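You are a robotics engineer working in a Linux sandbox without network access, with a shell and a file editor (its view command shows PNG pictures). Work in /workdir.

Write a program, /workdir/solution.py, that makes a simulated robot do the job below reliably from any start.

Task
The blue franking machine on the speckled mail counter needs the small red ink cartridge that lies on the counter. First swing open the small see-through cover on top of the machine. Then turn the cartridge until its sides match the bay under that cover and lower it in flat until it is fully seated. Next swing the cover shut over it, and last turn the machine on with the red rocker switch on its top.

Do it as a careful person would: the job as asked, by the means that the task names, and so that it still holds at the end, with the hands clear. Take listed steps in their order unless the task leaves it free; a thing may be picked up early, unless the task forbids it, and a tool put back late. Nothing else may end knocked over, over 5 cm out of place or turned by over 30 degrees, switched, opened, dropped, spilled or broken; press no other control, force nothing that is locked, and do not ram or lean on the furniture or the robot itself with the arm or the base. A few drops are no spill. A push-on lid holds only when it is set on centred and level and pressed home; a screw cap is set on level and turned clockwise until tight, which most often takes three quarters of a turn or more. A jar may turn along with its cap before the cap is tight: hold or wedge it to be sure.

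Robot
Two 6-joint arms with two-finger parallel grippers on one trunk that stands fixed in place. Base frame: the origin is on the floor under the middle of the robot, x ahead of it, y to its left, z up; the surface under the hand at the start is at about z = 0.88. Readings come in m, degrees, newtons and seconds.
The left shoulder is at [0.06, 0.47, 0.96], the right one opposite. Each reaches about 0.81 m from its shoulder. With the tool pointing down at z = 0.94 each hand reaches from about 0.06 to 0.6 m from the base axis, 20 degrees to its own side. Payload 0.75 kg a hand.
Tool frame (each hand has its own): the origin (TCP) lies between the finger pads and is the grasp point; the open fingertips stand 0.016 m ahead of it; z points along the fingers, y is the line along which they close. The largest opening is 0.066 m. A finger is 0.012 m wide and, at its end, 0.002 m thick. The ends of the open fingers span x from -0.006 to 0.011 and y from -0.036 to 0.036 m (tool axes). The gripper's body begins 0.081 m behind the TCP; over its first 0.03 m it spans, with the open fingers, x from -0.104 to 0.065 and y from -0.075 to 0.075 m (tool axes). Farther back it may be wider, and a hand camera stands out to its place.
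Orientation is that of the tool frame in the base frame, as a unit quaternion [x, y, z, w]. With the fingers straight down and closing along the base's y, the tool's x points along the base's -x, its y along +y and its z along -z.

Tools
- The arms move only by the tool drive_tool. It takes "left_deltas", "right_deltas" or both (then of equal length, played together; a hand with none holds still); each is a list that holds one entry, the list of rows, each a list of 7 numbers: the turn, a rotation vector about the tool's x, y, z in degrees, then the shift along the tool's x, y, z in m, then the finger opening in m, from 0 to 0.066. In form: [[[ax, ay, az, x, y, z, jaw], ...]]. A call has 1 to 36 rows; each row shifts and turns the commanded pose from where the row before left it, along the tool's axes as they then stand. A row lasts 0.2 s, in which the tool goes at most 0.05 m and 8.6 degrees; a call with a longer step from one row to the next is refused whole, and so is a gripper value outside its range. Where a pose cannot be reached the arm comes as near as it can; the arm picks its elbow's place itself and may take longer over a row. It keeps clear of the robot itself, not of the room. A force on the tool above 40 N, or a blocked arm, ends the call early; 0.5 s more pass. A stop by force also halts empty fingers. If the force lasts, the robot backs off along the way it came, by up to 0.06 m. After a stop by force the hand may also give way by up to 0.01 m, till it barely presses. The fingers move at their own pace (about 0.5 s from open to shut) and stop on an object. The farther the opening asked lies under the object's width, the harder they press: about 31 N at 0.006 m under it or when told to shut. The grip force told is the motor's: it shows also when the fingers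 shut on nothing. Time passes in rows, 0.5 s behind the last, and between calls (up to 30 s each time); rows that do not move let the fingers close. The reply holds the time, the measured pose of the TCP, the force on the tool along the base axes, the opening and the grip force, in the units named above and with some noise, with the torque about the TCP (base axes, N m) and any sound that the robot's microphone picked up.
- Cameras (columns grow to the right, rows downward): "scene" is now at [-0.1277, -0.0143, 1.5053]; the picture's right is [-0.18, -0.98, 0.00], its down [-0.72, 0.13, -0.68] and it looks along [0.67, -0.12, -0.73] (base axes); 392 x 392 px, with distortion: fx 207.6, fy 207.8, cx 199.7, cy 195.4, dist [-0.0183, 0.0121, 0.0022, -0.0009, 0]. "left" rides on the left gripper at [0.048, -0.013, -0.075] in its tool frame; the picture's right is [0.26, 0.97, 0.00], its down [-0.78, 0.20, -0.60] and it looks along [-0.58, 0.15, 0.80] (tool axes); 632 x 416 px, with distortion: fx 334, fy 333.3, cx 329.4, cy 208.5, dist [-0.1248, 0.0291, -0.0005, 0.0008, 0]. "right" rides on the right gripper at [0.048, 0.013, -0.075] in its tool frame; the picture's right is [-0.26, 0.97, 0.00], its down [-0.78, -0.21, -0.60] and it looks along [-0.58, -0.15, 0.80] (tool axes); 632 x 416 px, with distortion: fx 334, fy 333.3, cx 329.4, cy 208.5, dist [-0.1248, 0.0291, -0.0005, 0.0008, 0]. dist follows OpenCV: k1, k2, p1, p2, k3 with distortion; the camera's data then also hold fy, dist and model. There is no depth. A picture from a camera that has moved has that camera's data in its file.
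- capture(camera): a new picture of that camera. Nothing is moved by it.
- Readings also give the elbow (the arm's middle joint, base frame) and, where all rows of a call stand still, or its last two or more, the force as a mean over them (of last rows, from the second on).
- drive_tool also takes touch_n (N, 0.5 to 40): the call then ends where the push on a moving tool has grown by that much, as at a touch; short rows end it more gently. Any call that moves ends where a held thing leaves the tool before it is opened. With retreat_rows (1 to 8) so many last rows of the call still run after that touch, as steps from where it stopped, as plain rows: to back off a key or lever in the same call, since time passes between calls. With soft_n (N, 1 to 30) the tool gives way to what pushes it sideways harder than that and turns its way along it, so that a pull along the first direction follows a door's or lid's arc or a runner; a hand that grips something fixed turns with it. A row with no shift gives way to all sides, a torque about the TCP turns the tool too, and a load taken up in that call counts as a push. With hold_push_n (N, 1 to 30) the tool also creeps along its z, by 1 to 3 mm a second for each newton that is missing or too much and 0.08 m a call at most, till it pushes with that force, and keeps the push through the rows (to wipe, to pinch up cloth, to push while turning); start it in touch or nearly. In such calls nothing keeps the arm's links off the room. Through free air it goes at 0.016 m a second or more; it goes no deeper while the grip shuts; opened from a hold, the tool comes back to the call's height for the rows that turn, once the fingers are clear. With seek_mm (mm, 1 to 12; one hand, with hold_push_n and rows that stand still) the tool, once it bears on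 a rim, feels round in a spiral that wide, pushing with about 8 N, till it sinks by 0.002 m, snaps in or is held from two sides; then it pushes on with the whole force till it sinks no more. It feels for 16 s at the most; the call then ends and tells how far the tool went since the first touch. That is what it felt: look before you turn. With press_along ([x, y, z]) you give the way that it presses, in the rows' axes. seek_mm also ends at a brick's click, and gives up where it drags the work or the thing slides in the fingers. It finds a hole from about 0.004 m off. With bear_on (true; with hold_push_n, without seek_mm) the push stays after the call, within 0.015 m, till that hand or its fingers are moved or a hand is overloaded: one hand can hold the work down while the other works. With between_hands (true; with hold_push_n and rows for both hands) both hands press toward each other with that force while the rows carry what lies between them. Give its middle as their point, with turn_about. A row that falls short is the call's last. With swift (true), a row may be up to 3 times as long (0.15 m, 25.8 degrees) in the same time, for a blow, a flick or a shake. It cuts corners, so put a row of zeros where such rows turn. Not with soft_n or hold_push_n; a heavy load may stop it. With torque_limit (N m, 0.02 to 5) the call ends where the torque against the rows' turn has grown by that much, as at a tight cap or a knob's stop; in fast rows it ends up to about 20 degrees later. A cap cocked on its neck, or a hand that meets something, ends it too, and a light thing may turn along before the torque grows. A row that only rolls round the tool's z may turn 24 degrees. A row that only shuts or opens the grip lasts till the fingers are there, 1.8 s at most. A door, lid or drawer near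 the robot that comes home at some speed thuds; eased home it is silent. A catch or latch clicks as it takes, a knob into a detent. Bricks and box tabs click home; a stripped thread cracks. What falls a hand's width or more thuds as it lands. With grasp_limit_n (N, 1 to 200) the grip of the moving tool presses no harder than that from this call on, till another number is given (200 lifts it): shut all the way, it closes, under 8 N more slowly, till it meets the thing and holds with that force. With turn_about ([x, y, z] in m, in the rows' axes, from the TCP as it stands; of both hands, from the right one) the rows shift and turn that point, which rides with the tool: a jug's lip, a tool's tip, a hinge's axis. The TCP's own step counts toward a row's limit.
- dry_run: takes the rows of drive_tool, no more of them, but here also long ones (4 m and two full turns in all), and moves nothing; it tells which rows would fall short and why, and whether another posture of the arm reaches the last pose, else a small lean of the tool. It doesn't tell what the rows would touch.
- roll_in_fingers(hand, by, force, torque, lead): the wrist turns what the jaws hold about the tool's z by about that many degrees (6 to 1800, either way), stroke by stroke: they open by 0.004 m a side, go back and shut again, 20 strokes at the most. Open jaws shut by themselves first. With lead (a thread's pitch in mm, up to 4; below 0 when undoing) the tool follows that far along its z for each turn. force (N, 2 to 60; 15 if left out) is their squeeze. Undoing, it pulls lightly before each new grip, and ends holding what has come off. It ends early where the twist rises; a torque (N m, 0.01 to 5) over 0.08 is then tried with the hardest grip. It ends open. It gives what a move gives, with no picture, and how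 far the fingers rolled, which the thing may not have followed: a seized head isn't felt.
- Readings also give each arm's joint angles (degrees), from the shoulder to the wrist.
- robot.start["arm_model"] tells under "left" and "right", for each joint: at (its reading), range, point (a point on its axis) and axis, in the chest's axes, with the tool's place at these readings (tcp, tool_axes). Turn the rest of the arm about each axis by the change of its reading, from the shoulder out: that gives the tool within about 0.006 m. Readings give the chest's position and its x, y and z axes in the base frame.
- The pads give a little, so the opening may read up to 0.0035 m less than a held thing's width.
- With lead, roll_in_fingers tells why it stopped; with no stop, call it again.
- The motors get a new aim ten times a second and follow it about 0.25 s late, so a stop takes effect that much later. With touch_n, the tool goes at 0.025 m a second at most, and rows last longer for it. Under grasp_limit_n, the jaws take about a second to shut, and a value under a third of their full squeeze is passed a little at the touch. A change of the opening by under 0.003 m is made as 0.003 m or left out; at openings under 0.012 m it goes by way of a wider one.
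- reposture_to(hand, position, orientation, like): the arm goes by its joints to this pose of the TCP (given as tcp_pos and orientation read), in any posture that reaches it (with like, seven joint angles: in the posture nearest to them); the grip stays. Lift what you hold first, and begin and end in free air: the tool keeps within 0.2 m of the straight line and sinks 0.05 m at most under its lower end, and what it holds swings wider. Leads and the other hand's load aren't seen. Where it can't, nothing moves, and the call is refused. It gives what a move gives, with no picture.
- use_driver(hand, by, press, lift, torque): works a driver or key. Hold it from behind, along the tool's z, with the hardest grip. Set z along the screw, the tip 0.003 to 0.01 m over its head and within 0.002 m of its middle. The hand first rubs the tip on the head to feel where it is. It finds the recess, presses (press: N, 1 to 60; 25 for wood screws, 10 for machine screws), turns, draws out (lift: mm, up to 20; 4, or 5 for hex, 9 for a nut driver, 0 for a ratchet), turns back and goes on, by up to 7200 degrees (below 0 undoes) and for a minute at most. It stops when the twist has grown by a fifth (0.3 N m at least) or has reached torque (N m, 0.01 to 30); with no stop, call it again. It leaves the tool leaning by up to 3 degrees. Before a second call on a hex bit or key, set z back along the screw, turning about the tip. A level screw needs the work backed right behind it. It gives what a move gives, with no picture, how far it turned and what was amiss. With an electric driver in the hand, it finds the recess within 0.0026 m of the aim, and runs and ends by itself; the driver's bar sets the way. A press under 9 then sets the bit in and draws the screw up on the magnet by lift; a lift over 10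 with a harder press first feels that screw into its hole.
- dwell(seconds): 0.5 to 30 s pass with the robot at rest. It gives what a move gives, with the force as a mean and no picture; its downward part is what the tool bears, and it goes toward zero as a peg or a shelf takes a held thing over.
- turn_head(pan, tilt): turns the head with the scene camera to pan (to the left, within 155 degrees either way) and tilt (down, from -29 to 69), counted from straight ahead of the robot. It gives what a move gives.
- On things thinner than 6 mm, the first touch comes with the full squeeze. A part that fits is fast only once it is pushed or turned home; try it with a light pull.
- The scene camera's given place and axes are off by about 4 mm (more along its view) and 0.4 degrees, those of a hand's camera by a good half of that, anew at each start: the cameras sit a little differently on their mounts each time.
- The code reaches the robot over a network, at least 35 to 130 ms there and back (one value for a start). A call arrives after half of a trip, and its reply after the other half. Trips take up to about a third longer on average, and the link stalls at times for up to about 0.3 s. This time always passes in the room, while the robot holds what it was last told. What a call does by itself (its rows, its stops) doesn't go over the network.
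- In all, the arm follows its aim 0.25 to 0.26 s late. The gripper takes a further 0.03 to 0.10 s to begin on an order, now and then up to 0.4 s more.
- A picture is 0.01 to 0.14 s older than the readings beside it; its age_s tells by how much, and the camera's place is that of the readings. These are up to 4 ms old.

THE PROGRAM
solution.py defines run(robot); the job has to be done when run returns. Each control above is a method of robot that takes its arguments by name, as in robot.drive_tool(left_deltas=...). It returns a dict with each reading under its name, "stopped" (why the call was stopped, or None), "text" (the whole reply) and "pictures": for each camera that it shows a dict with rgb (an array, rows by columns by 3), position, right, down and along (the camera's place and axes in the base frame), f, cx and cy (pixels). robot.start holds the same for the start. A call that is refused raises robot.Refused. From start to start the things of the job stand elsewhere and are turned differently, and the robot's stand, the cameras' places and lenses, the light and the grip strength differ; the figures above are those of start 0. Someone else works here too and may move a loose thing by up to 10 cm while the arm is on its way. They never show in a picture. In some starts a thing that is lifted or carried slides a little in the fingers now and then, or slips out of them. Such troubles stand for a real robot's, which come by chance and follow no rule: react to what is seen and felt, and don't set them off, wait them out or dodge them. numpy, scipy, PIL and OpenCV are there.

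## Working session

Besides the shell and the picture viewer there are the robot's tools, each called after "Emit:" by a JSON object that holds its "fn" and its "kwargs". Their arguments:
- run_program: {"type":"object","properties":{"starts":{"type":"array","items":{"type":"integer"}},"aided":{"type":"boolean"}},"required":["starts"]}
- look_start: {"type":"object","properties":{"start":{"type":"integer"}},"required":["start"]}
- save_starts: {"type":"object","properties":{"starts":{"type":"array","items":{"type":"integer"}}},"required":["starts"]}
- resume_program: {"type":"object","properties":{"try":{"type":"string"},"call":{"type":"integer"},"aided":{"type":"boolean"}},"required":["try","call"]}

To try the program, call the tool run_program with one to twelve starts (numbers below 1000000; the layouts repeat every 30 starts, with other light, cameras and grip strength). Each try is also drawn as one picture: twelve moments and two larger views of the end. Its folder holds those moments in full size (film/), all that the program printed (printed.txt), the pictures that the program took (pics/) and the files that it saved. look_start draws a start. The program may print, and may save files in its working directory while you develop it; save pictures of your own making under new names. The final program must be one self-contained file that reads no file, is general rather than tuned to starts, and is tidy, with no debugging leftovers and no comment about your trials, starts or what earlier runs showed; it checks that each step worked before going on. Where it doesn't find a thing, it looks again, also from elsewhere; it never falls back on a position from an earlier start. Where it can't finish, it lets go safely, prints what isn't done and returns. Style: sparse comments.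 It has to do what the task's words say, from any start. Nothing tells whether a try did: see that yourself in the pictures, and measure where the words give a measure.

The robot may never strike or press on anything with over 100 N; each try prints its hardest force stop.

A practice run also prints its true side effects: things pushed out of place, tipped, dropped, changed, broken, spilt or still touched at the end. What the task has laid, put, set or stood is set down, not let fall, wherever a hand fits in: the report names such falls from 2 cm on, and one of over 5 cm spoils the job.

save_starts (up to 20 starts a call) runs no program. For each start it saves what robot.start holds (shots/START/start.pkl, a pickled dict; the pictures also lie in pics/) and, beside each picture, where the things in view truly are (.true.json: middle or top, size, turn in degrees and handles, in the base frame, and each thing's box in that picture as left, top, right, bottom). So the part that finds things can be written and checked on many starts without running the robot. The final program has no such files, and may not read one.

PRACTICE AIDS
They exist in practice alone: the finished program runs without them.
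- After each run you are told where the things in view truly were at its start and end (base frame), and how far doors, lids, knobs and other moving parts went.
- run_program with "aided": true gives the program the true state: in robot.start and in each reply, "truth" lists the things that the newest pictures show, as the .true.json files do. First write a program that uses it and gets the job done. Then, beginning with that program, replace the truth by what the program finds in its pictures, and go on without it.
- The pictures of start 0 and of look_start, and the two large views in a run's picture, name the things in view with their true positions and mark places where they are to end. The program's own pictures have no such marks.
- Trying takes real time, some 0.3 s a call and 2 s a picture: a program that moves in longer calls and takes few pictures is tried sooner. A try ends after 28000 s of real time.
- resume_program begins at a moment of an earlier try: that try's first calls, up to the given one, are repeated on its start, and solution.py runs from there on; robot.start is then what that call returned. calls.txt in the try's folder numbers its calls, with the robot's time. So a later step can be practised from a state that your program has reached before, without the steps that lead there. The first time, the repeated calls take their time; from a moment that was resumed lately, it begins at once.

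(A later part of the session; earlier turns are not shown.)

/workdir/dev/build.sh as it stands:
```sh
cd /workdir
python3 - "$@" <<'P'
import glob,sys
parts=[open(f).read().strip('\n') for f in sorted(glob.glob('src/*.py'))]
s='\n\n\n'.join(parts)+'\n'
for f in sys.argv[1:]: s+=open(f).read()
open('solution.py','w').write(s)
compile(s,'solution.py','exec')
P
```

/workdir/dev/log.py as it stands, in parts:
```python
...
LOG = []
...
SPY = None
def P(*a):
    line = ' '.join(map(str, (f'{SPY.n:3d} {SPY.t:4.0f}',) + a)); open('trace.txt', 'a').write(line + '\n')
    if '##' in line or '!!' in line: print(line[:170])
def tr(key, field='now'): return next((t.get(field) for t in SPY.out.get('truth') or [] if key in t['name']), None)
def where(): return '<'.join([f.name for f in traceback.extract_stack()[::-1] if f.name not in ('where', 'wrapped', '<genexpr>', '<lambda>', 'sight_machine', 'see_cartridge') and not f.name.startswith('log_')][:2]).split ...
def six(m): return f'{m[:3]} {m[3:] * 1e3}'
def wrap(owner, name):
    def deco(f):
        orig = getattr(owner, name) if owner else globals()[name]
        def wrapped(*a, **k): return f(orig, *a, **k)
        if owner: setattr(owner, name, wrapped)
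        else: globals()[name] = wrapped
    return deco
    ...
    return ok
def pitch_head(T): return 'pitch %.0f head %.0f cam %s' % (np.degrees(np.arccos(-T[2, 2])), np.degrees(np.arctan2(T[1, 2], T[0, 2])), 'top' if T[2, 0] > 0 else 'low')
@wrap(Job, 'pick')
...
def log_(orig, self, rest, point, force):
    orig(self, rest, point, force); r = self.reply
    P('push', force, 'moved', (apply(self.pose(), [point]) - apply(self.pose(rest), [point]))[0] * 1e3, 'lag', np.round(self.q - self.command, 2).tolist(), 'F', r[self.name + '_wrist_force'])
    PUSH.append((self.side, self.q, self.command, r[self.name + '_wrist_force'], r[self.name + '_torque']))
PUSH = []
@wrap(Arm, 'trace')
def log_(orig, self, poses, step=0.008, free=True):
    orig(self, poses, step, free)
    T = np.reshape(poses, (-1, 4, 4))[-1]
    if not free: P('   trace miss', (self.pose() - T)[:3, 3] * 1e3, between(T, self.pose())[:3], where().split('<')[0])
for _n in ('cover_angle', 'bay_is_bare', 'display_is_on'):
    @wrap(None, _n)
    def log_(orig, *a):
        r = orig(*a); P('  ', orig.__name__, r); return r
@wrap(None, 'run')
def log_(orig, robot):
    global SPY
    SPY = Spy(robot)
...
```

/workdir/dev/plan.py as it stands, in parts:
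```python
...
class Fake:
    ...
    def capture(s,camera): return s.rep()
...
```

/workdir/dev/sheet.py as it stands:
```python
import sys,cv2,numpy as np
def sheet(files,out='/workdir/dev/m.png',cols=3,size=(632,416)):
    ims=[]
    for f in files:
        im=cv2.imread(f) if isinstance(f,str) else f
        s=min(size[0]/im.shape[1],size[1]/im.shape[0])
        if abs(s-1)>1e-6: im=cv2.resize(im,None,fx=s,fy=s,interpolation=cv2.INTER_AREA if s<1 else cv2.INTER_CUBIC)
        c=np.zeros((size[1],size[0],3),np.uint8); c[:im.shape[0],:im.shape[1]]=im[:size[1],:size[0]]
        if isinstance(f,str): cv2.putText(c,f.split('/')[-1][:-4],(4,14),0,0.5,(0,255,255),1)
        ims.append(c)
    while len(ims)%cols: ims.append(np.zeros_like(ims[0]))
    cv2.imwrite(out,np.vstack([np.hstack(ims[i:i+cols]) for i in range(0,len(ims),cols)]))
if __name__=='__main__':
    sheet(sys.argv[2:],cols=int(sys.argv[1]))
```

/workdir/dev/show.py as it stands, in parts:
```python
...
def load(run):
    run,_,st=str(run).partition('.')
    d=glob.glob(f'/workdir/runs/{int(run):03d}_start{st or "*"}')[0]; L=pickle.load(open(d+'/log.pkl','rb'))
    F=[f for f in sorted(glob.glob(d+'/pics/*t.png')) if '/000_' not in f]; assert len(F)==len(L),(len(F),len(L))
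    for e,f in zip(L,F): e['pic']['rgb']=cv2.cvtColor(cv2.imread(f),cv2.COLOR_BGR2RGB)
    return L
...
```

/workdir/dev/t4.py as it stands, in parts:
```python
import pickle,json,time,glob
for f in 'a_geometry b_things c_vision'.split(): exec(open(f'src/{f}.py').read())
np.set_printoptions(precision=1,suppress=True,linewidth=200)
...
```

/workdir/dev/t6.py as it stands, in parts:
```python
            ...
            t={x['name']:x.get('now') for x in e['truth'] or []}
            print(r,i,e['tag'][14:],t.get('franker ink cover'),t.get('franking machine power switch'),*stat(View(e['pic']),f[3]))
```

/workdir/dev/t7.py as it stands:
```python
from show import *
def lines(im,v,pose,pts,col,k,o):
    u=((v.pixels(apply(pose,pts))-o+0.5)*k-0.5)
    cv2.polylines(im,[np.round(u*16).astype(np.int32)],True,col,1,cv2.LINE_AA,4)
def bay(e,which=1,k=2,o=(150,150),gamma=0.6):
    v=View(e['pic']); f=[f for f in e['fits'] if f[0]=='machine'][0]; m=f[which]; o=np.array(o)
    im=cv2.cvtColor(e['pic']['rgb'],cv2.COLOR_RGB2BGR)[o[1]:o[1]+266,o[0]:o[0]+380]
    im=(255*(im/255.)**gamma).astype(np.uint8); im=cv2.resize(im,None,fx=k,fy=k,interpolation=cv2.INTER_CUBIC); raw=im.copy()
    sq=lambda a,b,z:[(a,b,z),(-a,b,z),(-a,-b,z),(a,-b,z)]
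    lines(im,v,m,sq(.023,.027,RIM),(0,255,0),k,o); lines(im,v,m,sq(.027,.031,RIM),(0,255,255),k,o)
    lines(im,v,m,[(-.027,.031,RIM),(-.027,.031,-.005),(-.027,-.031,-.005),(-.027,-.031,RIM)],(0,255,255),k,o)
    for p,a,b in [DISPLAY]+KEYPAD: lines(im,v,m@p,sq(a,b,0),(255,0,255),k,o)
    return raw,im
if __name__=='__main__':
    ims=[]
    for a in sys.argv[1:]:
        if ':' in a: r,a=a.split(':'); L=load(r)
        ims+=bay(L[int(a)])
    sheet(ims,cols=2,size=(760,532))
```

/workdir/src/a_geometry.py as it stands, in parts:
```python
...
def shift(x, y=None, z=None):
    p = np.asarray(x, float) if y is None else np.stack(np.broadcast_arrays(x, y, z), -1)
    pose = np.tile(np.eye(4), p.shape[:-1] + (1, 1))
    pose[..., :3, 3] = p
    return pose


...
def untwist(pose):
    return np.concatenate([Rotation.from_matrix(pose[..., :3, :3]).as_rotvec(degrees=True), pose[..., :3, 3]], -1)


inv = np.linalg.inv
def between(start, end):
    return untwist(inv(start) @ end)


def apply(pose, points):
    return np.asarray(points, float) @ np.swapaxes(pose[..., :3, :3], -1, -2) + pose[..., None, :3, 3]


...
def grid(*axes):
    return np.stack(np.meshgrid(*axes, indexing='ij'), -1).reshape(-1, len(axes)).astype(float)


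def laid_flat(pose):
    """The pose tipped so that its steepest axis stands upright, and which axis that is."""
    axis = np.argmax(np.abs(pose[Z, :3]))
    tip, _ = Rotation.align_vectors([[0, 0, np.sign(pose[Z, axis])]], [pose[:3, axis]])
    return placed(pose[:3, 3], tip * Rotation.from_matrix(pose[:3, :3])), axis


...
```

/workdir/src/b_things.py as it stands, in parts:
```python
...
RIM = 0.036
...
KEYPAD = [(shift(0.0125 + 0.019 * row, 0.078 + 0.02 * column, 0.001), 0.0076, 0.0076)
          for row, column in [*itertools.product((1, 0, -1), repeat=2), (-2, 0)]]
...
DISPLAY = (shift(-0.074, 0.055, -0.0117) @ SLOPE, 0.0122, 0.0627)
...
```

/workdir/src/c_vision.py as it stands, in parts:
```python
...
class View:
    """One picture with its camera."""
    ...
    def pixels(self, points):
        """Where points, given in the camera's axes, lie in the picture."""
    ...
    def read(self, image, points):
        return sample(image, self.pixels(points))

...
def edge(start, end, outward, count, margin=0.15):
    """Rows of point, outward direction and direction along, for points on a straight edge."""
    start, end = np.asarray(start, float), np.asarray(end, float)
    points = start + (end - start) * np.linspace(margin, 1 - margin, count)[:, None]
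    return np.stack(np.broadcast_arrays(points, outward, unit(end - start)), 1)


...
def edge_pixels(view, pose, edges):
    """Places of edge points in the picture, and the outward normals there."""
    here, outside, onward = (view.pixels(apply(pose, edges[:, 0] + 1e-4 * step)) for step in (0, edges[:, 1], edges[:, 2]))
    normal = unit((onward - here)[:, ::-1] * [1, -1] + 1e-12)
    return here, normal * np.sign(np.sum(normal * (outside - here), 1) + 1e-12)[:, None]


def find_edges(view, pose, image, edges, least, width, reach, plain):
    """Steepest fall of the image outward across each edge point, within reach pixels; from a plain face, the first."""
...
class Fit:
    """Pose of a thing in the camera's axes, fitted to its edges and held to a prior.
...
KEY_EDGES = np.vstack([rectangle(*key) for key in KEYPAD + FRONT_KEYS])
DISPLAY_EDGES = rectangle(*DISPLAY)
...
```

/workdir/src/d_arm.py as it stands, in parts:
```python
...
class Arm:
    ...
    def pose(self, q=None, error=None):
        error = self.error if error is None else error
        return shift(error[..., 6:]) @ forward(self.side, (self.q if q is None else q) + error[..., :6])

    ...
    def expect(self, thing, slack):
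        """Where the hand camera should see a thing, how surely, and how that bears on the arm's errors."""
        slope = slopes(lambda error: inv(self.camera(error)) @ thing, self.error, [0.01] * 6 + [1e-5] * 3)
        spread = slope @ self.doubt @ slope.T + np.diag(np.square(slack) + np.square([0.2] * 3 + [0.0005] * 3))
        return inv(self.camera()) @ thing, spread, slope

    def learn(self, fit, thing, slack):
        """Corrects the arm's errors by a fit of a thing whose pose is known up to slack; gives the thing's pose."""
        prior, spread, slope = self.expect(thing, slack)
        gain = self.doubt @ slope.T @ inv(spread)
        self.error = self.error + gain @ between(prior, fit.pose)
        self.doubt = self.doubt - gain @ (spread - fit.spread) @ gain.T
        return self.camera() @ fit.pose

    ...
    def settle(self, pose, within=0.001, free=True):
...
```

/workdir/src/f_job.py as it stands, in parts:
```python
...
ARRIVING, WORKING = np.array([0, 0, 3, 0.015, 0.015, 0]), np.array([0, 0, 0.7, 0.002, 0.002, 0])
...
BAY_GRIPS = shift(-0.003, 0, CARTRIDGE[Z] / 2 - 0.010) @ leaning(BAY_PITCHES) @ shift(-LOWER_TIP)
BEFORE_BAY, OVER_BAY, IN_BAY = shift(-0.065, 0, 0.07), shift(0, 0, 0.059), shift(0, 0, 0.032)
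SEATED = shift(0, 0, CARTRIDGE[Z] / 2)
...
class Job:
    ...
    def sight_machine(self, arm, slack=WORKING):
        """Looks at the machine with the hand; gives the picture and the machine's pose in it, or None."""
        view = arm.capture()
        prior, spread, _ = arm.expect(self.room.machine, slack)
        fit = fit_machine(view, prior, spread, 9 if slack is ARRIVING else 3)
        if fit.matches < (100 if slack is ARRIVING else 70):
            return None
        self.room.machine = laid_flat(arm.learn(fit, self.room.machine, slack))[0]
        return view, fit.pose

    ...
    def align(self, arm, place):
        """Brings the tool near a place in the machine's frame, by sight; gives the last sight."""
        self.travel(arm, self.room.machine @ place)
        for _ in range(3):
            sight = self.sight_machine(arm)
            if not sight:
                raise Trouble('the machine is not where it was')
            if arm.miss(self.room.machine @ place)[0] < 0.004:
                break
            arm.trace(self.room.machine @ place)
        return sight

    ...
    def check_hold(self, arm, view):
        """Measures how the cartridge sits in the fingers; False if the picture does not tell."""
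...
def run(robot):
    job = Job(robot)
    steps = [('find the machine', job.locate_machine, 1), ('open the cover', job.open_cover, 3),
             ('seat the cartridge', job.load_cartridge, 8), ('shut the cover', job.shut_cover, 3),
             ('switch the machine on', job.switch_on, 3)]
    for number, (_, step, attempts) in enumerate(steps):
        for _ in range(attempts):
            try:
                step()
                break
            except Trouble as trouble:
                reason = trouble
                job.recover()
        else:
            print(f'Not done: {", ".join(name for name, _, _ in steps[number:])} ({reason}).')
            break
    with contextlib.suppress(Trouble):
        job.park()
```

View /workdir/dev/m.png

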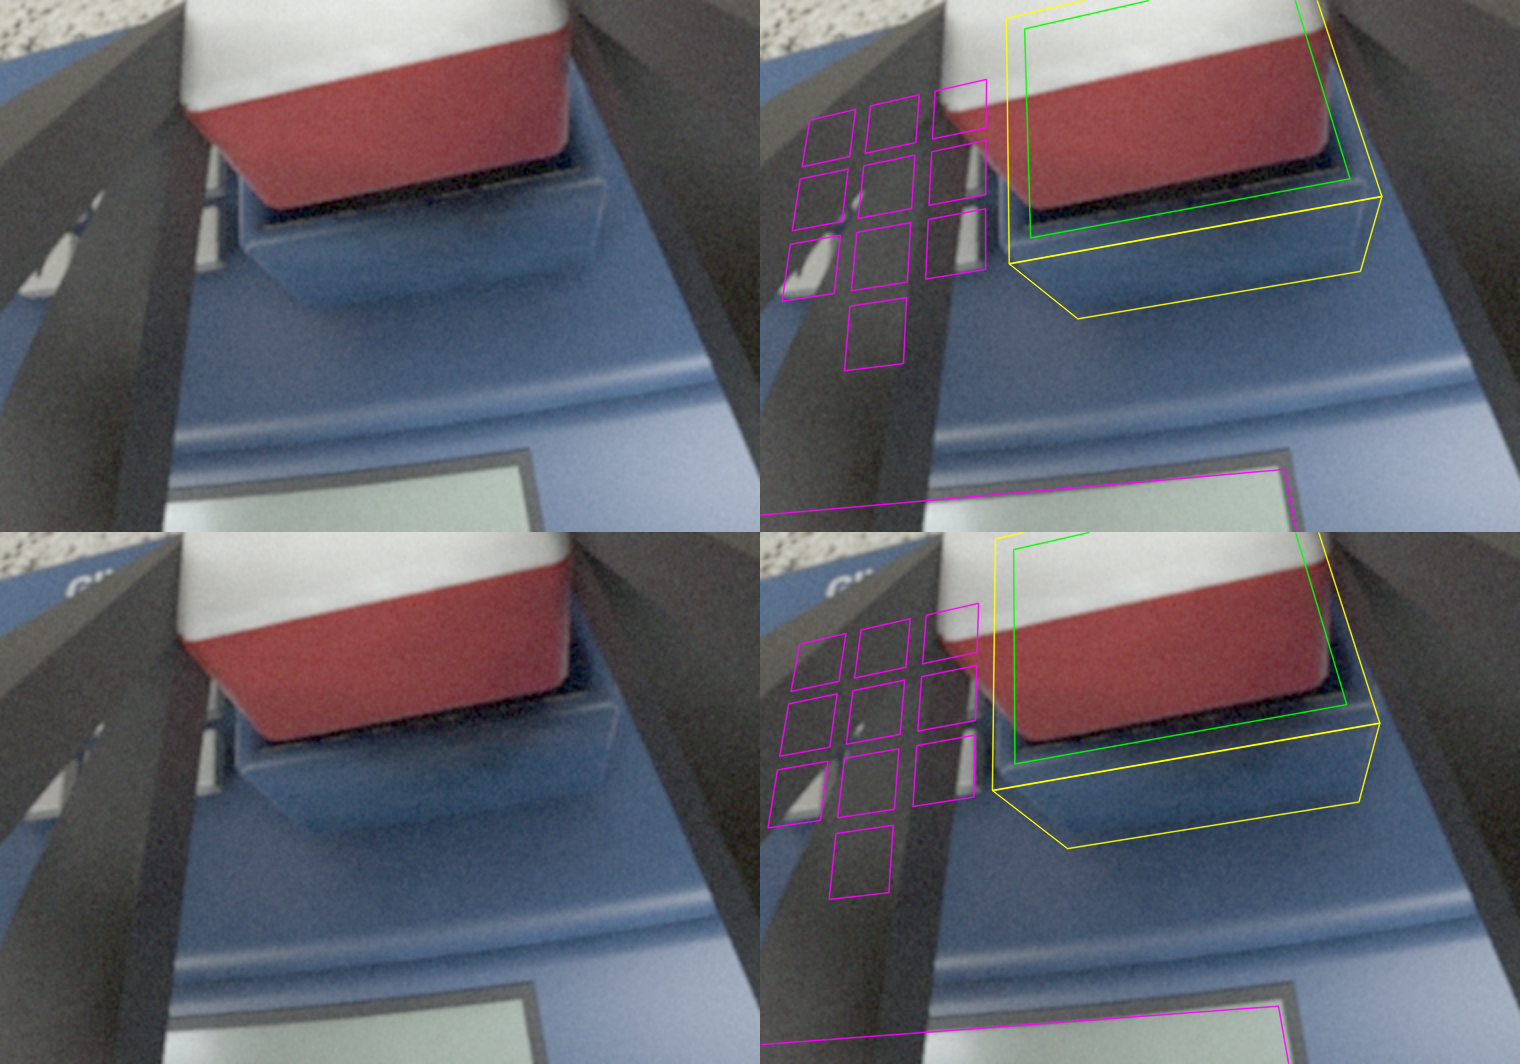

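```bash
cd /workdir && cat > dev/t8.py <<'P'
from show import *
from t7 import lines
def bay(e,which=3,k=4,gamma=0.6):
    v=View(e['pic']); f=[f for f in e['fits'] if f[0]=='machine'][0]; m=f[which]
    o=np.maximum((v.pixels(apply(m,[[0,0,0.025]]))[0]-[95,66]).astype(int),0)
    im=cv2.cvtColor(e['pic']['rgb'],cv2.COLOR_RGB2BGR)[o[1]:o[1]+133,o[0]:o[0]+190]
    im=(255*np.clip(im/160.,0,1)**gamma).astype(np.uint8); im=cv2.resize(im,None,fx=k,fy=k,interpolation=cv2.INTER_CUBIC)
    sq=lambda a,b,z:[(a,b,z),(-a,b,z),(-a,-b,z),(a,-b,z)]
    for a,b,c in ((.023,.027,(0,255,0)),(.027,.031,(0,255,255))):
        P=np.array(sq(a,b,RIM)); P=np.concatenate([np.linspace(p,q,7) for p,q in zip(P,np.roll(P,-1,0))])
        for u in (v.pixels(apply(m,P))-o+0.5)*k-0.5: cv2.circle(im,tuple(np.round(u).astype(int).tolist()),2,c,-1)
    return im
ims=[]
for a in sys.argv[1:]:
    if ':' in a: r,a=a.split(':'); L=load(r)
    ims.append(bay(L[int(a)]))
sheet(ims,cols=2,size=(760,532))
P
rm -f dev/m.png; cd dev; grep -h "visit_machine<open" ../runs/009_*/trace.txt | cut -c1-30; python3 t8.py 9.13:3 8.1:2 8.1:4 9.21:3
```

```text
 17   30 M[3] 264 sur 0.2 [-0.
 17   27 M[3] 259 sur 0.1 [ 0.
 15   27 M[2] 259 sur 0.1 [-0.
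 17   28 M[3] 263 sur 0.1 [-0.
 17   31 M[2] 263 sur 0.1 [-0.
 18   33 M[2] 194 sur 0.1 [-0.Traceback (most recent call last):
  File "/workdir/dev/t8.py", line 16, in <module>
    ims.append(bay(L[int(a)]))
               ~~~^^^^^^^^^^^
  File "/workdir/dev/t8.py", line 4, in bay
    v=View(e['pic']); f=[f for f in e['fits'] if f[0]=='machine'][0]; m=f[which]
                        ~~~~~~~~~~~~~~~~~~~~~~~~~~~~~~~~~~~~~~~~~^^^
IndexError: list index out of range
```

```bash
cd /workdir/dev; rm -f m.png; python3 t8.py 9.13:3 8.1:2 8.1:4 9.21:2
```

```text
(no output)
```

View /workdir/dev/m.png

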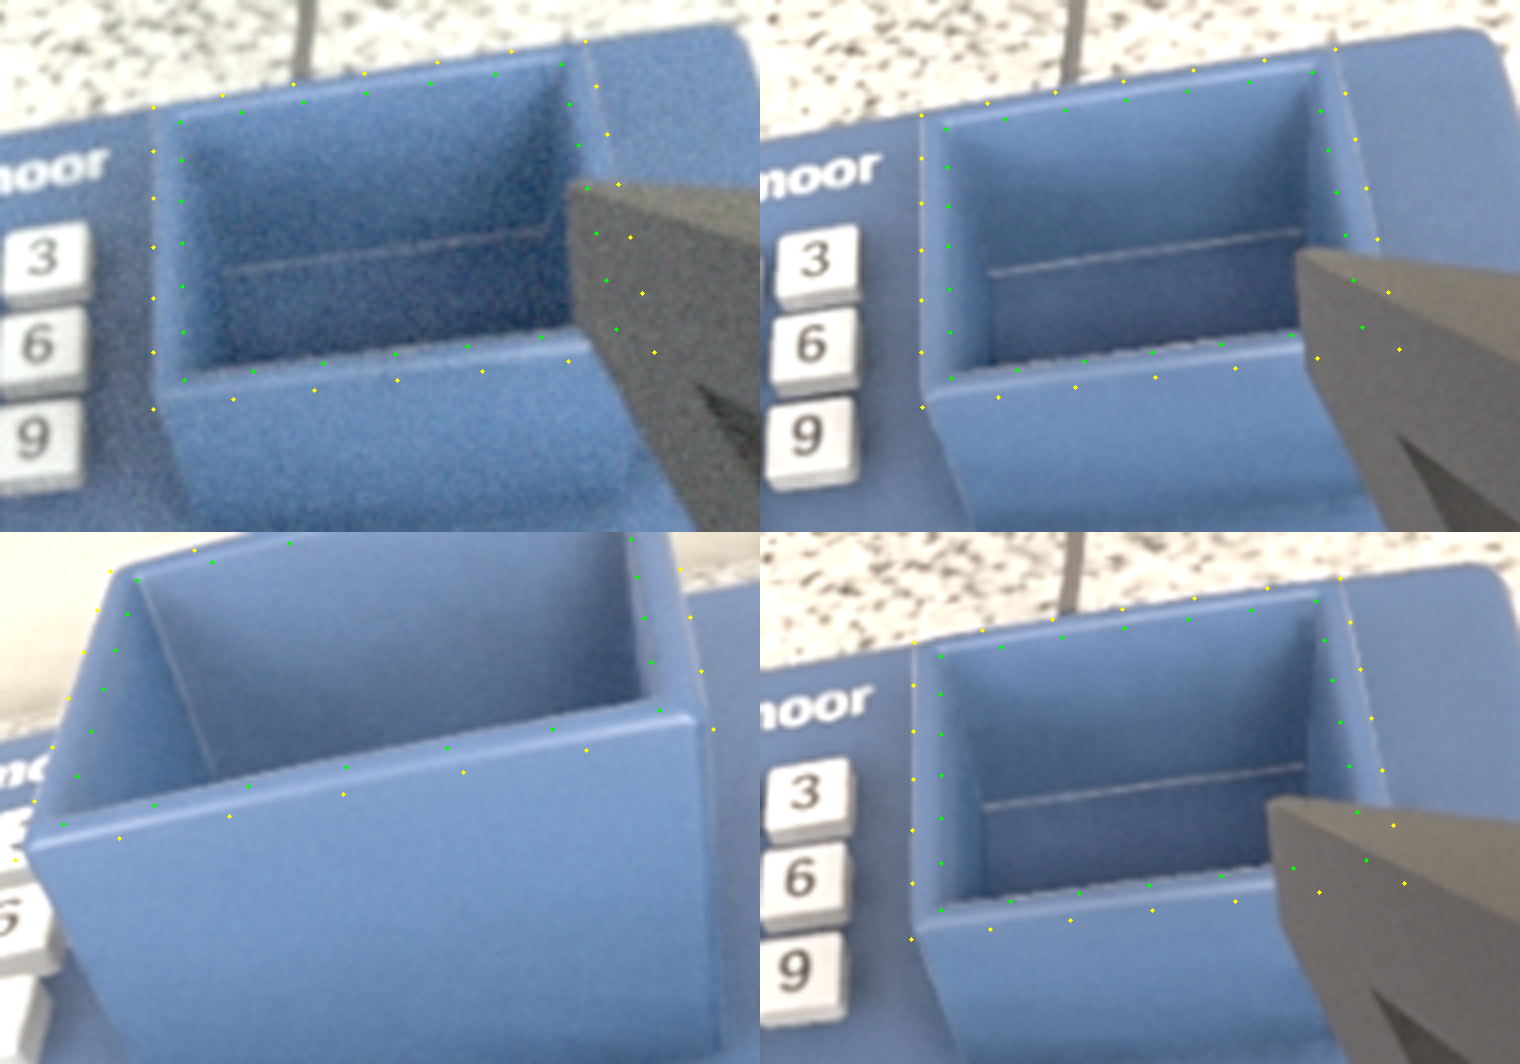

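```bash
cd /workdir/dev; cat > t9.py <<'P'
from show import *
rows=[];ys=[]
for d in sorted(glob.glob('/workdir/runs/00[789]*')):
    r=d.split('/')[-1].replace('_start','.'); L=load(r)
    for i,e in enumerate(L):
        fs=[f for f in e['fits'] if f[0]=='machine']
        t={x['name']:x.get('now') for x in e['truth'] or []}
        if not fs or fs[0][4]<170 or t.get('franker ink cover')!=100 or 'insert' in e['tag']: continue
        m=fs[0][3]; v=View(e['pic']); cam=inv(m)[:3,3]
        E=edge((-.023,-.027,RIM),(-.023,.027,RIM),(1,0,0),14,0.12)
        tg,n,seen=find_edges(v,m,v.blue,E,0.03,3,4,False); here,_=edge_pixels(v,m,E)
        off=np.median(np.sum((tg-here)*n,1)[seen])
        g=[np.median(np.sum((edge_pixels(v,m@shift(s),E)[0]-here)*n,1)) for s in np.eye(3)*1e-3]
        el=np.degrees(np.arctan2(cam[2]-RIM,-.023-cam[0]))
        rows.append([g[0],g[2],off,el])
R=np.array(rows); R=R[np.argsort(R[:,3])]
for k in range(0,len(R),3): print(np.round(R[k],2), 'mm perp %.2f'%(R[k,2]/np.hypot(*R[k,:2])))
s,*_=np.linalg.lstsq(R[:,:2],R[:,2],rcond=None); print(len(R),s,np.std(R[:,:2]@s-R[:,2]))
P
python3 t9.py
```

```text
[ 1.58  2.55  2.57 32.08] mm perp 0.86
[ 1.53  1.15 -0.89 53.36] mm perp -0.46
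[ 1.54  1.14  1.31 53.67] mm perp 0.68
[ 1.61  1.19  1.46 53.81] mm perp 0.73
[ 1.53  1.12 -0.47 54.04] mm perp -0.25
[ 1.61  1.17  1.37 54.24] mm perp 0.69
[ 1.55  1.12  1.16 54.28] mm perp 0.61
[ 1.56  1.13 -1.9  54.34] mm perp -0.99
[ 1.55  1.11 -2.16 54.64] mm perp -1.13
[ 1.82  1.21 -1.82 56.58] mm perp -0.83
[ 2.2   1.27 -2.61 60.29] mm perp -1.03
[ 2.01  0.87  0.66 66.71] mm perp 0.30
36 [-1.6929317   1.93948323] 1.467955957439208
```

```bash
cd /workdir/dev; cat > t10.py <<'P'
from show import *
from t7 import lines
def hovers(pat='/workdir/runs/0*'):
    for d in sorted(glob.glob(pat)):
        if not os.path.exists(d+'/log.pkl'): continue
        r=d.split('/')[-1].replace('_start','.')
        try: L=load(r)
        except Exception: continue
        for i,e in enumerate(L):
            if e['tag'].startswith('insert') and e['fits'] and e['fits'][0][0]=='machine':
                c=[f for x in L[i:i+2] for f in x['fits'] if f[0]=='cart']
                yield f'{r}:{i}',e,c[0][3] if c else None
def crop(e,poses,name,k=1.25,o=(150,130)):
    v=View(e['pic']); o=np.array(o)
    im=cv2.cvtColor(e['pic']['rgb'],cv2.COLOR_RGB2BGR)[o[1]:o[1]+286,o[0]:o[0]+400]
    im=(255*(im/255.)**0.6).astype(np.uint8); im=cv2.resize(im,None,fx=k,fy=k,interpolation=cv2.INTER_CUBIC)
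    sq=lambda a,b,z:[(a,b,z),(-a,b,z),(-a,-b,z),(a,-b,z)]
    for m,col in poses:
        lines(im,v,m,sq(.023,.027,RIM),col,k,o)
        for p,a,b in [DISPLAY]+KEYPAD[:9:3]: lines(im,v,m@p,sq(a,b,0),col,k,o)
    cv2.putText(im,name,(4,16),0,0.55,(0,255,255),2)
    return im
if __name__=='__main__':
    seen=set(); ims=[]
    for n,e,c in hovers():
        if n.split(':')[0] in seen: continue
        seen.add(n.split(':')[0]); ims.append(crop(e,[],n+e['arm']))
    sheet(ims,cols=3,size=(500,357))
P
rm -f m.png; python3 t10.py
```

```text
(no output)
```

View /workdir/dev/m.png

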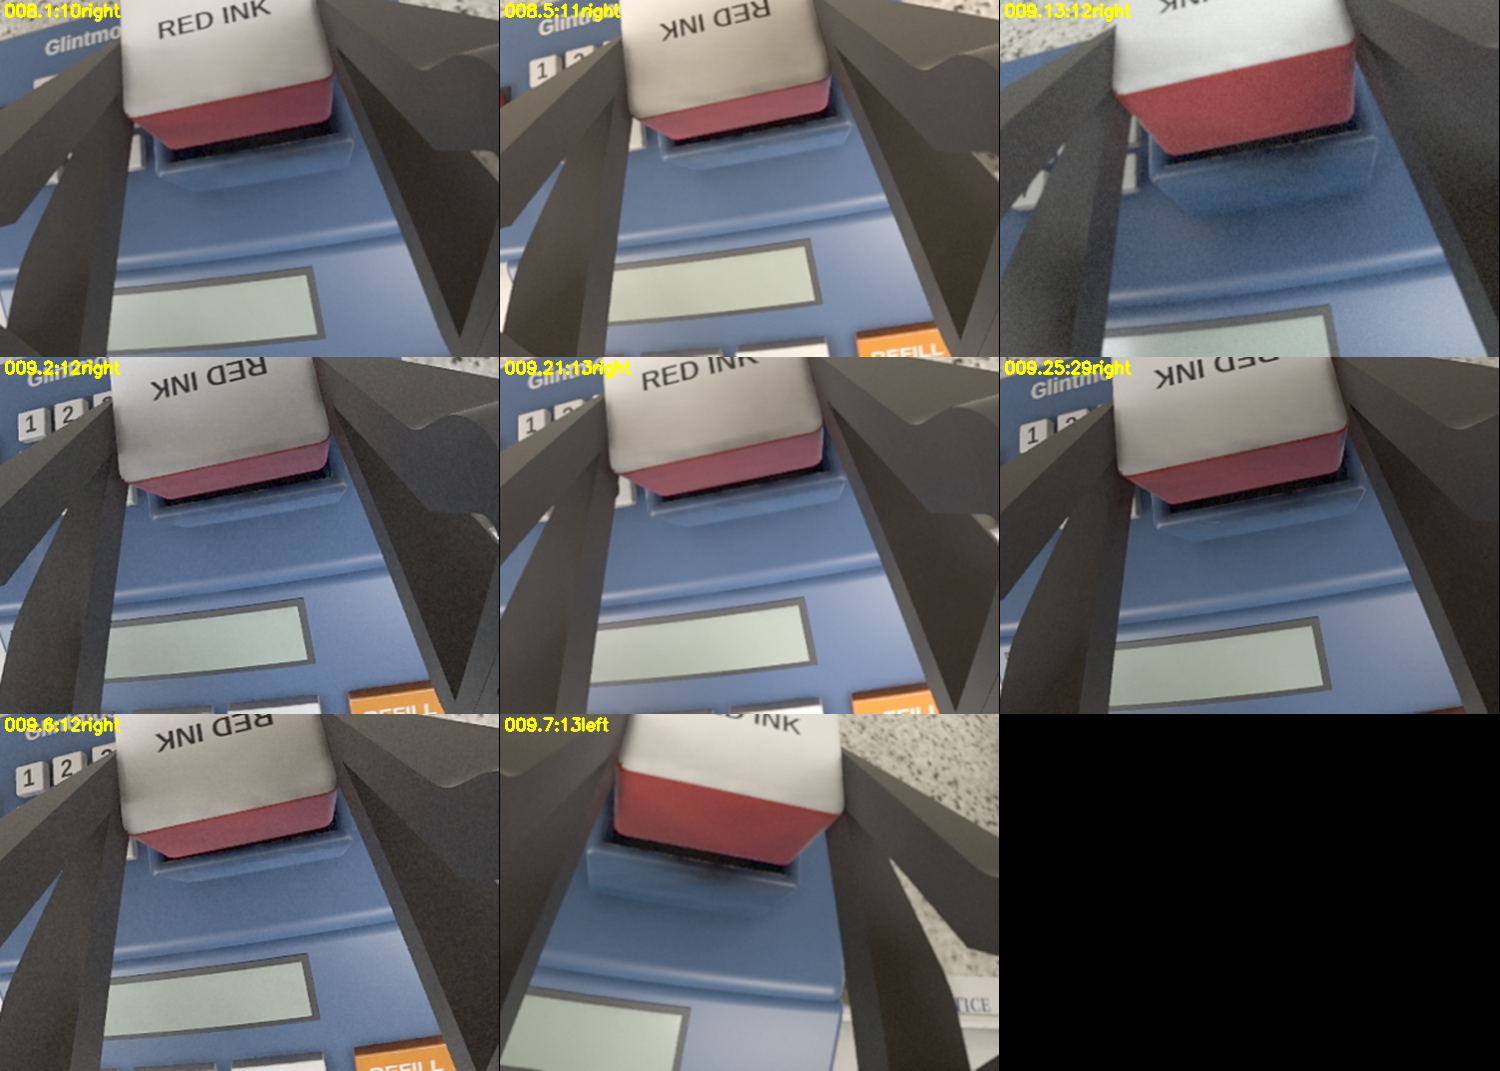

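```bash
cd /workdir && cat > dev/ed.py <<'P'
def sub(f,a,b):
    f={'a':'a_geometry','b':'b_things','c':'c_vision','d':'d_arm','e':'e_room','f':'f_job'}.get(f,f)
    f=f if '/' in f else f'/workdir/src/{f}.py'
    s=open(f).read(); assert s.count(a)==1,(f,a[:60],s.count(a)); open(f,'w').write(s.replace(a,b))
P
cd dev; python3 - <<'P'
from ed import sub
sub('b','RIM = 0.036','RIM = 0.037')
sub('c','''def fit_fingers(view, side):''','''def fit_bay(view, prior, spread):
    """The machine from just over its bay, where the fingers and the held cartridge hide most of the keys."""
    blueness = np.maximum(view.blue - view.red, 0)
    casing = ndimage.maximum_filter(blueness, 9) > 0.06
    keys = KEY_EDGES[view.read(casing.astype(float), apply(prior, KEY_EDGES[:, 0])) > 0.5]
    rim = edge((-0.023, -0.027, RIM), (-0.023, 0.027, RIM), (1, 0, 0), 24, 0.1)
    parts = [(view.red, keys, 0.15, 1.5, 1.5), (view.red, DISPLAY_EDGES, 0.15, 1.5, 0.8),
             (np.log(view.blue + 0.05) - 2 * np.maximum(view.red - view.blue, 0), rim, 0.2, 4.5, 1.0)]
    fits = [Fit(view, lambda _: parts, prior @ shift(x, y, 0), prior, spread, (7, 5, 3, 2))
            for x, y in grid([-0.003, 0, 0.003], [-0.002, 0.002])]
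    return max(fits, key=lambda fit: fit.matches - 0.5 * fit.surprise)


def fit_fingers(view, side):''')
P
cat > t11.py <<'P'
from t10 import *
np.set_printoptions(precision=1,suppress=True)
ims=[]
for n,e,c in hovers(sys.argv[1] if len(sys.argv)>1 else '/workdir/runs/0*'):
    f0=e['fits'][0]; v=View(e['pic']); f=fit_bay(v,f0[1],f0[2])
    d=between(f0[1],f.pose); r=untwist(inv(f.pose)@c@shift(0,0,-0.0165)) if c is not None else np.zeros(6)
    print(n,f.matches,'old',f0[4],'sur %.1f'%f.surprise,d[:3],d[3:]*1e3,'sd',np.sqrt(np.diag(f.spread))[3:]*1e3,'cart bottom',r[3:]*1e3)
    ims.append(crop(e,[(f0[1],(255,0,255)),(f.pose,(0,255,0))],n))
sheet(ims[:6]+ims[-3:],cols=3,size=(500,357))
P
rm -f m.png; python3 t11.py
```

```text
008.1:10 54 old 32 sur 1.9 [-0.1  0.2  0.2] [0.  0.6 1.3] sd [0.1 0.3 0.6] cart bottom [ 0.1 -1.3 40.6]
008.5:11 73 old 61 sur 2.7 [-0.2  0.4  0.1] [ 0.5 -0.2  0.9] sd [0.1 0.2 0.5] cart bottom [-1.2 -0.1 40.3]
009.13:12 41 old 23 sur 2.1 [0.  0.1 0.1] [0.8 1.2 2.6] sd [0.2 0.3 0.7] cart bottom [-1.1 -0.6 39.3]
009.13:27 39 old 22 sur 0.9 [-0.2 -0.1 -0. ] [ 1.2 -0.8  1.7] sd [0.2 0.3 0.7] cart bottom [-1.1  0.5 36.2]
009.13:39 45 old 29 sur 1.2 [-0.  -0.  -0.2] [ 0.6 -1.4  2. ] sd [0.2 0.3 0.6] cart bottom [-1.2  1.7 40.5]
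009.13:46 42 old 27 sur 1.9 [ 0.1 -0.2 -0.1] [ 2.  -1.5  3.1] sd [0.2 0.3 0.8] cart bottom [-2.2  1.3 38.5]
009.13:54 43 old 25 sur 1.9 [-0.  -0.1 -0.2] [ 1.6 -1.2  2.7] sd [0.2 0.3 0.7] cart bottom [-1.1  2.  40.4]
009.13:61 44 old 31 sur 1.2 [-0.   0.  -0.3] [ 1.1 -0.5  2.1] sd [0.2 0.3 0.7] cart bottom [-1.2  1.2 43. ]
009.2:12 69 old 66 sur 3.6 [-0.2  0.5  0.1] [0.4 0.4 1.1] sd [0.1 0.2 0.6] cart bottom [-1.2 -0.8 40.8]
009.21:13 67 old 57 sur 2.3 [-0.2  0.3  0.1] [0.7 0.2 0.9] sd [0.1 0.2 0.5] cart bottom [-1.8 -0.3 41.1]
009.25:29 58 old 40 sur 2.2 [-0.2  0.3  0.1] [0.3 0.1 0.8] sd [0.1 0.2 0.6] cart bottom [-1.  -0.8 40.3]
009.6:12 76 old 69 sur 5.4 [-0.3  0.5  0. ] [0.1 0.7 1.8] sd [0.1 0.2 0.5] cart bottom [-2.  -1.2 37.5]
009.7:13 44 old 20 sur 2.2 [-0.2  0.3  0. ] [0.5 0.4 1.1] sd [0.2 0.2 0.6] cart bottom [-1.6 -0.3 41.3]
```

View /workdir/dev/m.png

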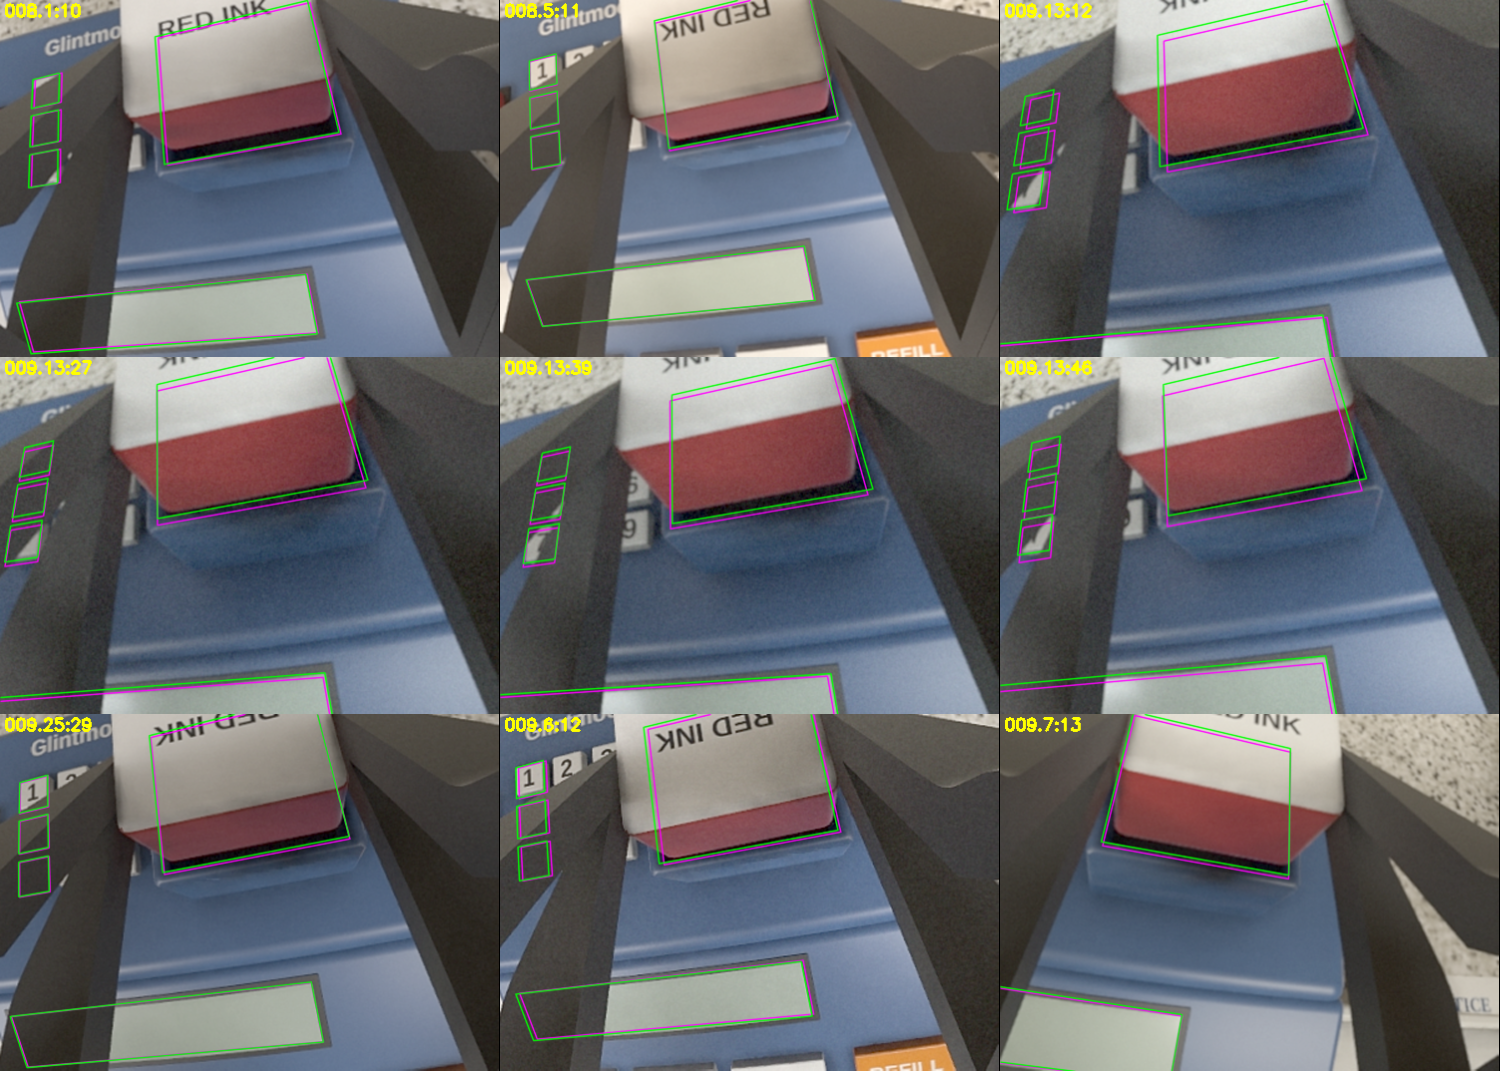

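```bash
cd /workdir && cut -c1-170 runs/009_start25/trace.txt | awk '$1>=160' ; grep -h -E "hold|insert$" runs/009_start7/trace.txt | cut -c1-150
```

```text
160  282 M[35] 264 sur 0.0 [ 0.1 -0.   0.1] [ 0.1  0.5 -0.2] cov -0.0 sw -12.0 visit_machine<shut_cover
160  282    cover_angle 0.5
162  284 M[36] 261 sur 0.3 [ 0.1 -0.1  0. ] [ 0.1 -0.3  0.5] cov -0.0 sw -12.0 visit_machine<stance
162  284 STANCE the switch right pitch 50 head 20 cam top
164  286 M[37] 103 sur 0.0 [ 0.   0.1 -0. ] [ 0.2 -0.2 -0.5] cov -0.0 sw -12.0 align<switch_on
171  294 M[38] 72 sur 0.1 [-0.2  0.  -0.1] [-0.3 -0.2 -0.1] cov -0.0 sw None switch_on
174  298 !! stopped drive_tool stopped in row 6 (right hand): the force on the tool passed its limit at 40 N (the readings are from after the stop); the commanded pose is
174  298 ## TROUBLE the right arm stopped: stopped in row 6 (right hand): the force on the tool passed its limit at 40 N (the readings are from after the stop); the comma
176  301    trace miss [1.3 0.4 1.6] [0.1 0.2 0.1] recover
177  301 !! stopped drive_tool stopped in row 1 (right hand): the force on the tool passed its limit at 40 N (the readings are from after the stop); the commanded pose is
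177  301 ## TROUBLE the right arm stopped: stopped in row 1 (right hand): the force on the tool passed its limit at 40 N (the readings are from after the stop); the comma
179  304    trace miss [1.2 0.2 3.3] [ 0.2  0.6 -0. ] recover
181  306 M[39] 244 sur 0.1 [-0.2 -0.   0. ] [-0.3  0.7  0.2] cov -0.0 sw -11.9 visit_machine<stance
181  306 STANCE the switch right pitch 50 head 28 cam top
183  309 M[40] 85 sur 0.2 [ 0.1  0.  -0.1] [ 0.2 -0.9  0.3] cov -0.0 sw -11.9 align<switch_on
185  310 M[41] 85 sur 0.0 [0. 0. 0.] [-0.1 -0.2  0. ] cov -0.0 sw -11.9 align<switch_on
188  314 !! stopped drive_tool stopped in row 1 (right hand): the force on the tool passed its limit at 40 N (the readings are from after the stop); the commanded pose is
188  314 ## TROUBLE the right arm stopped: stopped in row 1 (right hand): the force on the tool passed its limit at 40 N (the readings are from after the stop); the comma
190  317    trace miss [ 2.8  0.4 -3.7] [-0.1  0.1 -0.2] recover
 39   80 C[7] 0.79 sur 1.0 [-0.5  0.2  0.3] [-0.4 -0.9 -1.8] check_hold<set_down
 39   80    hold True tip [-5.6  0.9  0.8] pitch 1 head 70 cam top w 0.0469
 58  112 M[10] 181 sur 1.2 [ 0.2 -0.1 -0. ] [0.5 1.9 4.4] cov 100.0 sw -12.0 align<insert
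 60  112 M[11] 184 sur 0.2 [ 0.1  0.  -0. ] [-0.1 -0.2 -0.4] cov 100.0 sw -12.0 align<insert
 62  114 M[12] 176 sur 0.6 [ 0.  -0.   0.1] [0.  0.3 0.6] cov 100.0 sw -12.0 align<insert
 62  114 C[12] 0.81 sur 3.3 [ 1.6 -0.9  1.6] [ 0.4 -0.9  2.8] check_hold<insert
 62  114    hold True tip [-3.4  1.1  3.7] pitch 64 head -2 cam top w 0.0469
 65  118 C[14] 0.80 sur 0.4 [0.8 0.3 0.5] [ 0.1  0.  -0.5] check_hold<insert
 65  118    hold True tip [-3.5  1.1  4.2] pitch 65 head -3 cam top w 0.0469
 69  123    trace miss [1.4 0.3 1.6] [0.3 0.4 0.2] insert
```

```bash
cd /workdir/dev; python3 - <<'P'
from ed import sub
sub('/workdir/dev/log.py','''    PUSH.append((self.side, self.q, self.command, r[self.name + '_wrist_force'], r[self.name + '_torque']))
PUSH = []
''','''PUSH = []
@wrap(Arm, 'send')
def log_(orig, self, commands):
    try: orig(self, commands)
    finally:
        r = self.reply
        PUSH.append((SPY.n, self.side, self.q, commands[-1], r[self.name + '_wrist_force'], r[self.name + '_torque'], bool(r['stopped']), where(), self.error.copy()))
        if r['stopped']: P('   F', r[self.name + '_wrist_force'], r[self.name + '_torque'], 'q', self.q)
@wrap(None, 'fit_bay')
def log_(orig, view, prior, spread):
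    f = orig(view, prior, spread); LOG[-1]['fits'].append(('machine', prior, spread, f.pose, f.matches))
    P(f'B[{len(LOG) - 1}]', f.matches, 'sur %.1f' % f.surprise, six(between(prior, f.pose))); return f
''')
sub('/workdir/dev/log.py',"np.arccos(-T[2, 2])","np.arccos(np.clip(-T[2, 2], -1, 1))")
sub('/workdir/dev/log.py',"between(T, self.pose())[:3], where()","between(T, self.pose())[:3], 'F', self.reply[self.name + '_wrist_force'], self.reply[self.name + '_torque'], 'bend %.0f' % (self.q[2] - 11.3), where()")
sub('/workdir/dev/log.py',"if not free: P('   trace","if not free or 'insert' in where() or 'hover' in where(): P('   trace")
sub('/workdir/dev/log.py',"print(line[:170])","print(line[:110])")
sub('f','''        self.sight_machine(arm)
        self.check_hold(arm, arm.capture())
        arm.settle(self.room.machine @ OVER_BAY @ inv(self.held))
''','''        view = arm.capture()
        fit = fit_bay(view, *arm.expect(self.room.machine, WORKING)[:2])
        if fit.matches >= 28:
            self.room.machine = laid_flat(arm.learn(fit, self.room.machine, WORKING))[0]
        self.check_hold(arm, view)
        arm.settle(self.room.machine @ OVER_BAY @ inv(self.held))
''')
sub('f','shift(0, 0, 0.059)','shift(0, 0, 0.062)')
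P
cd ..; sed -i "s/('seat the cartridge', job.load_cartridge, 8)/('seat the cartridge', job.load_cartridge, 3)/" src/f_job.py; sh dev/build.sh dev/log.py; sed -i "s/('seat the cartridge', job.load_cartridge, 3)/('seat the cartridge', job.load_cartridge, 8)/" src/f_job.py
```

```text
(no output)
```

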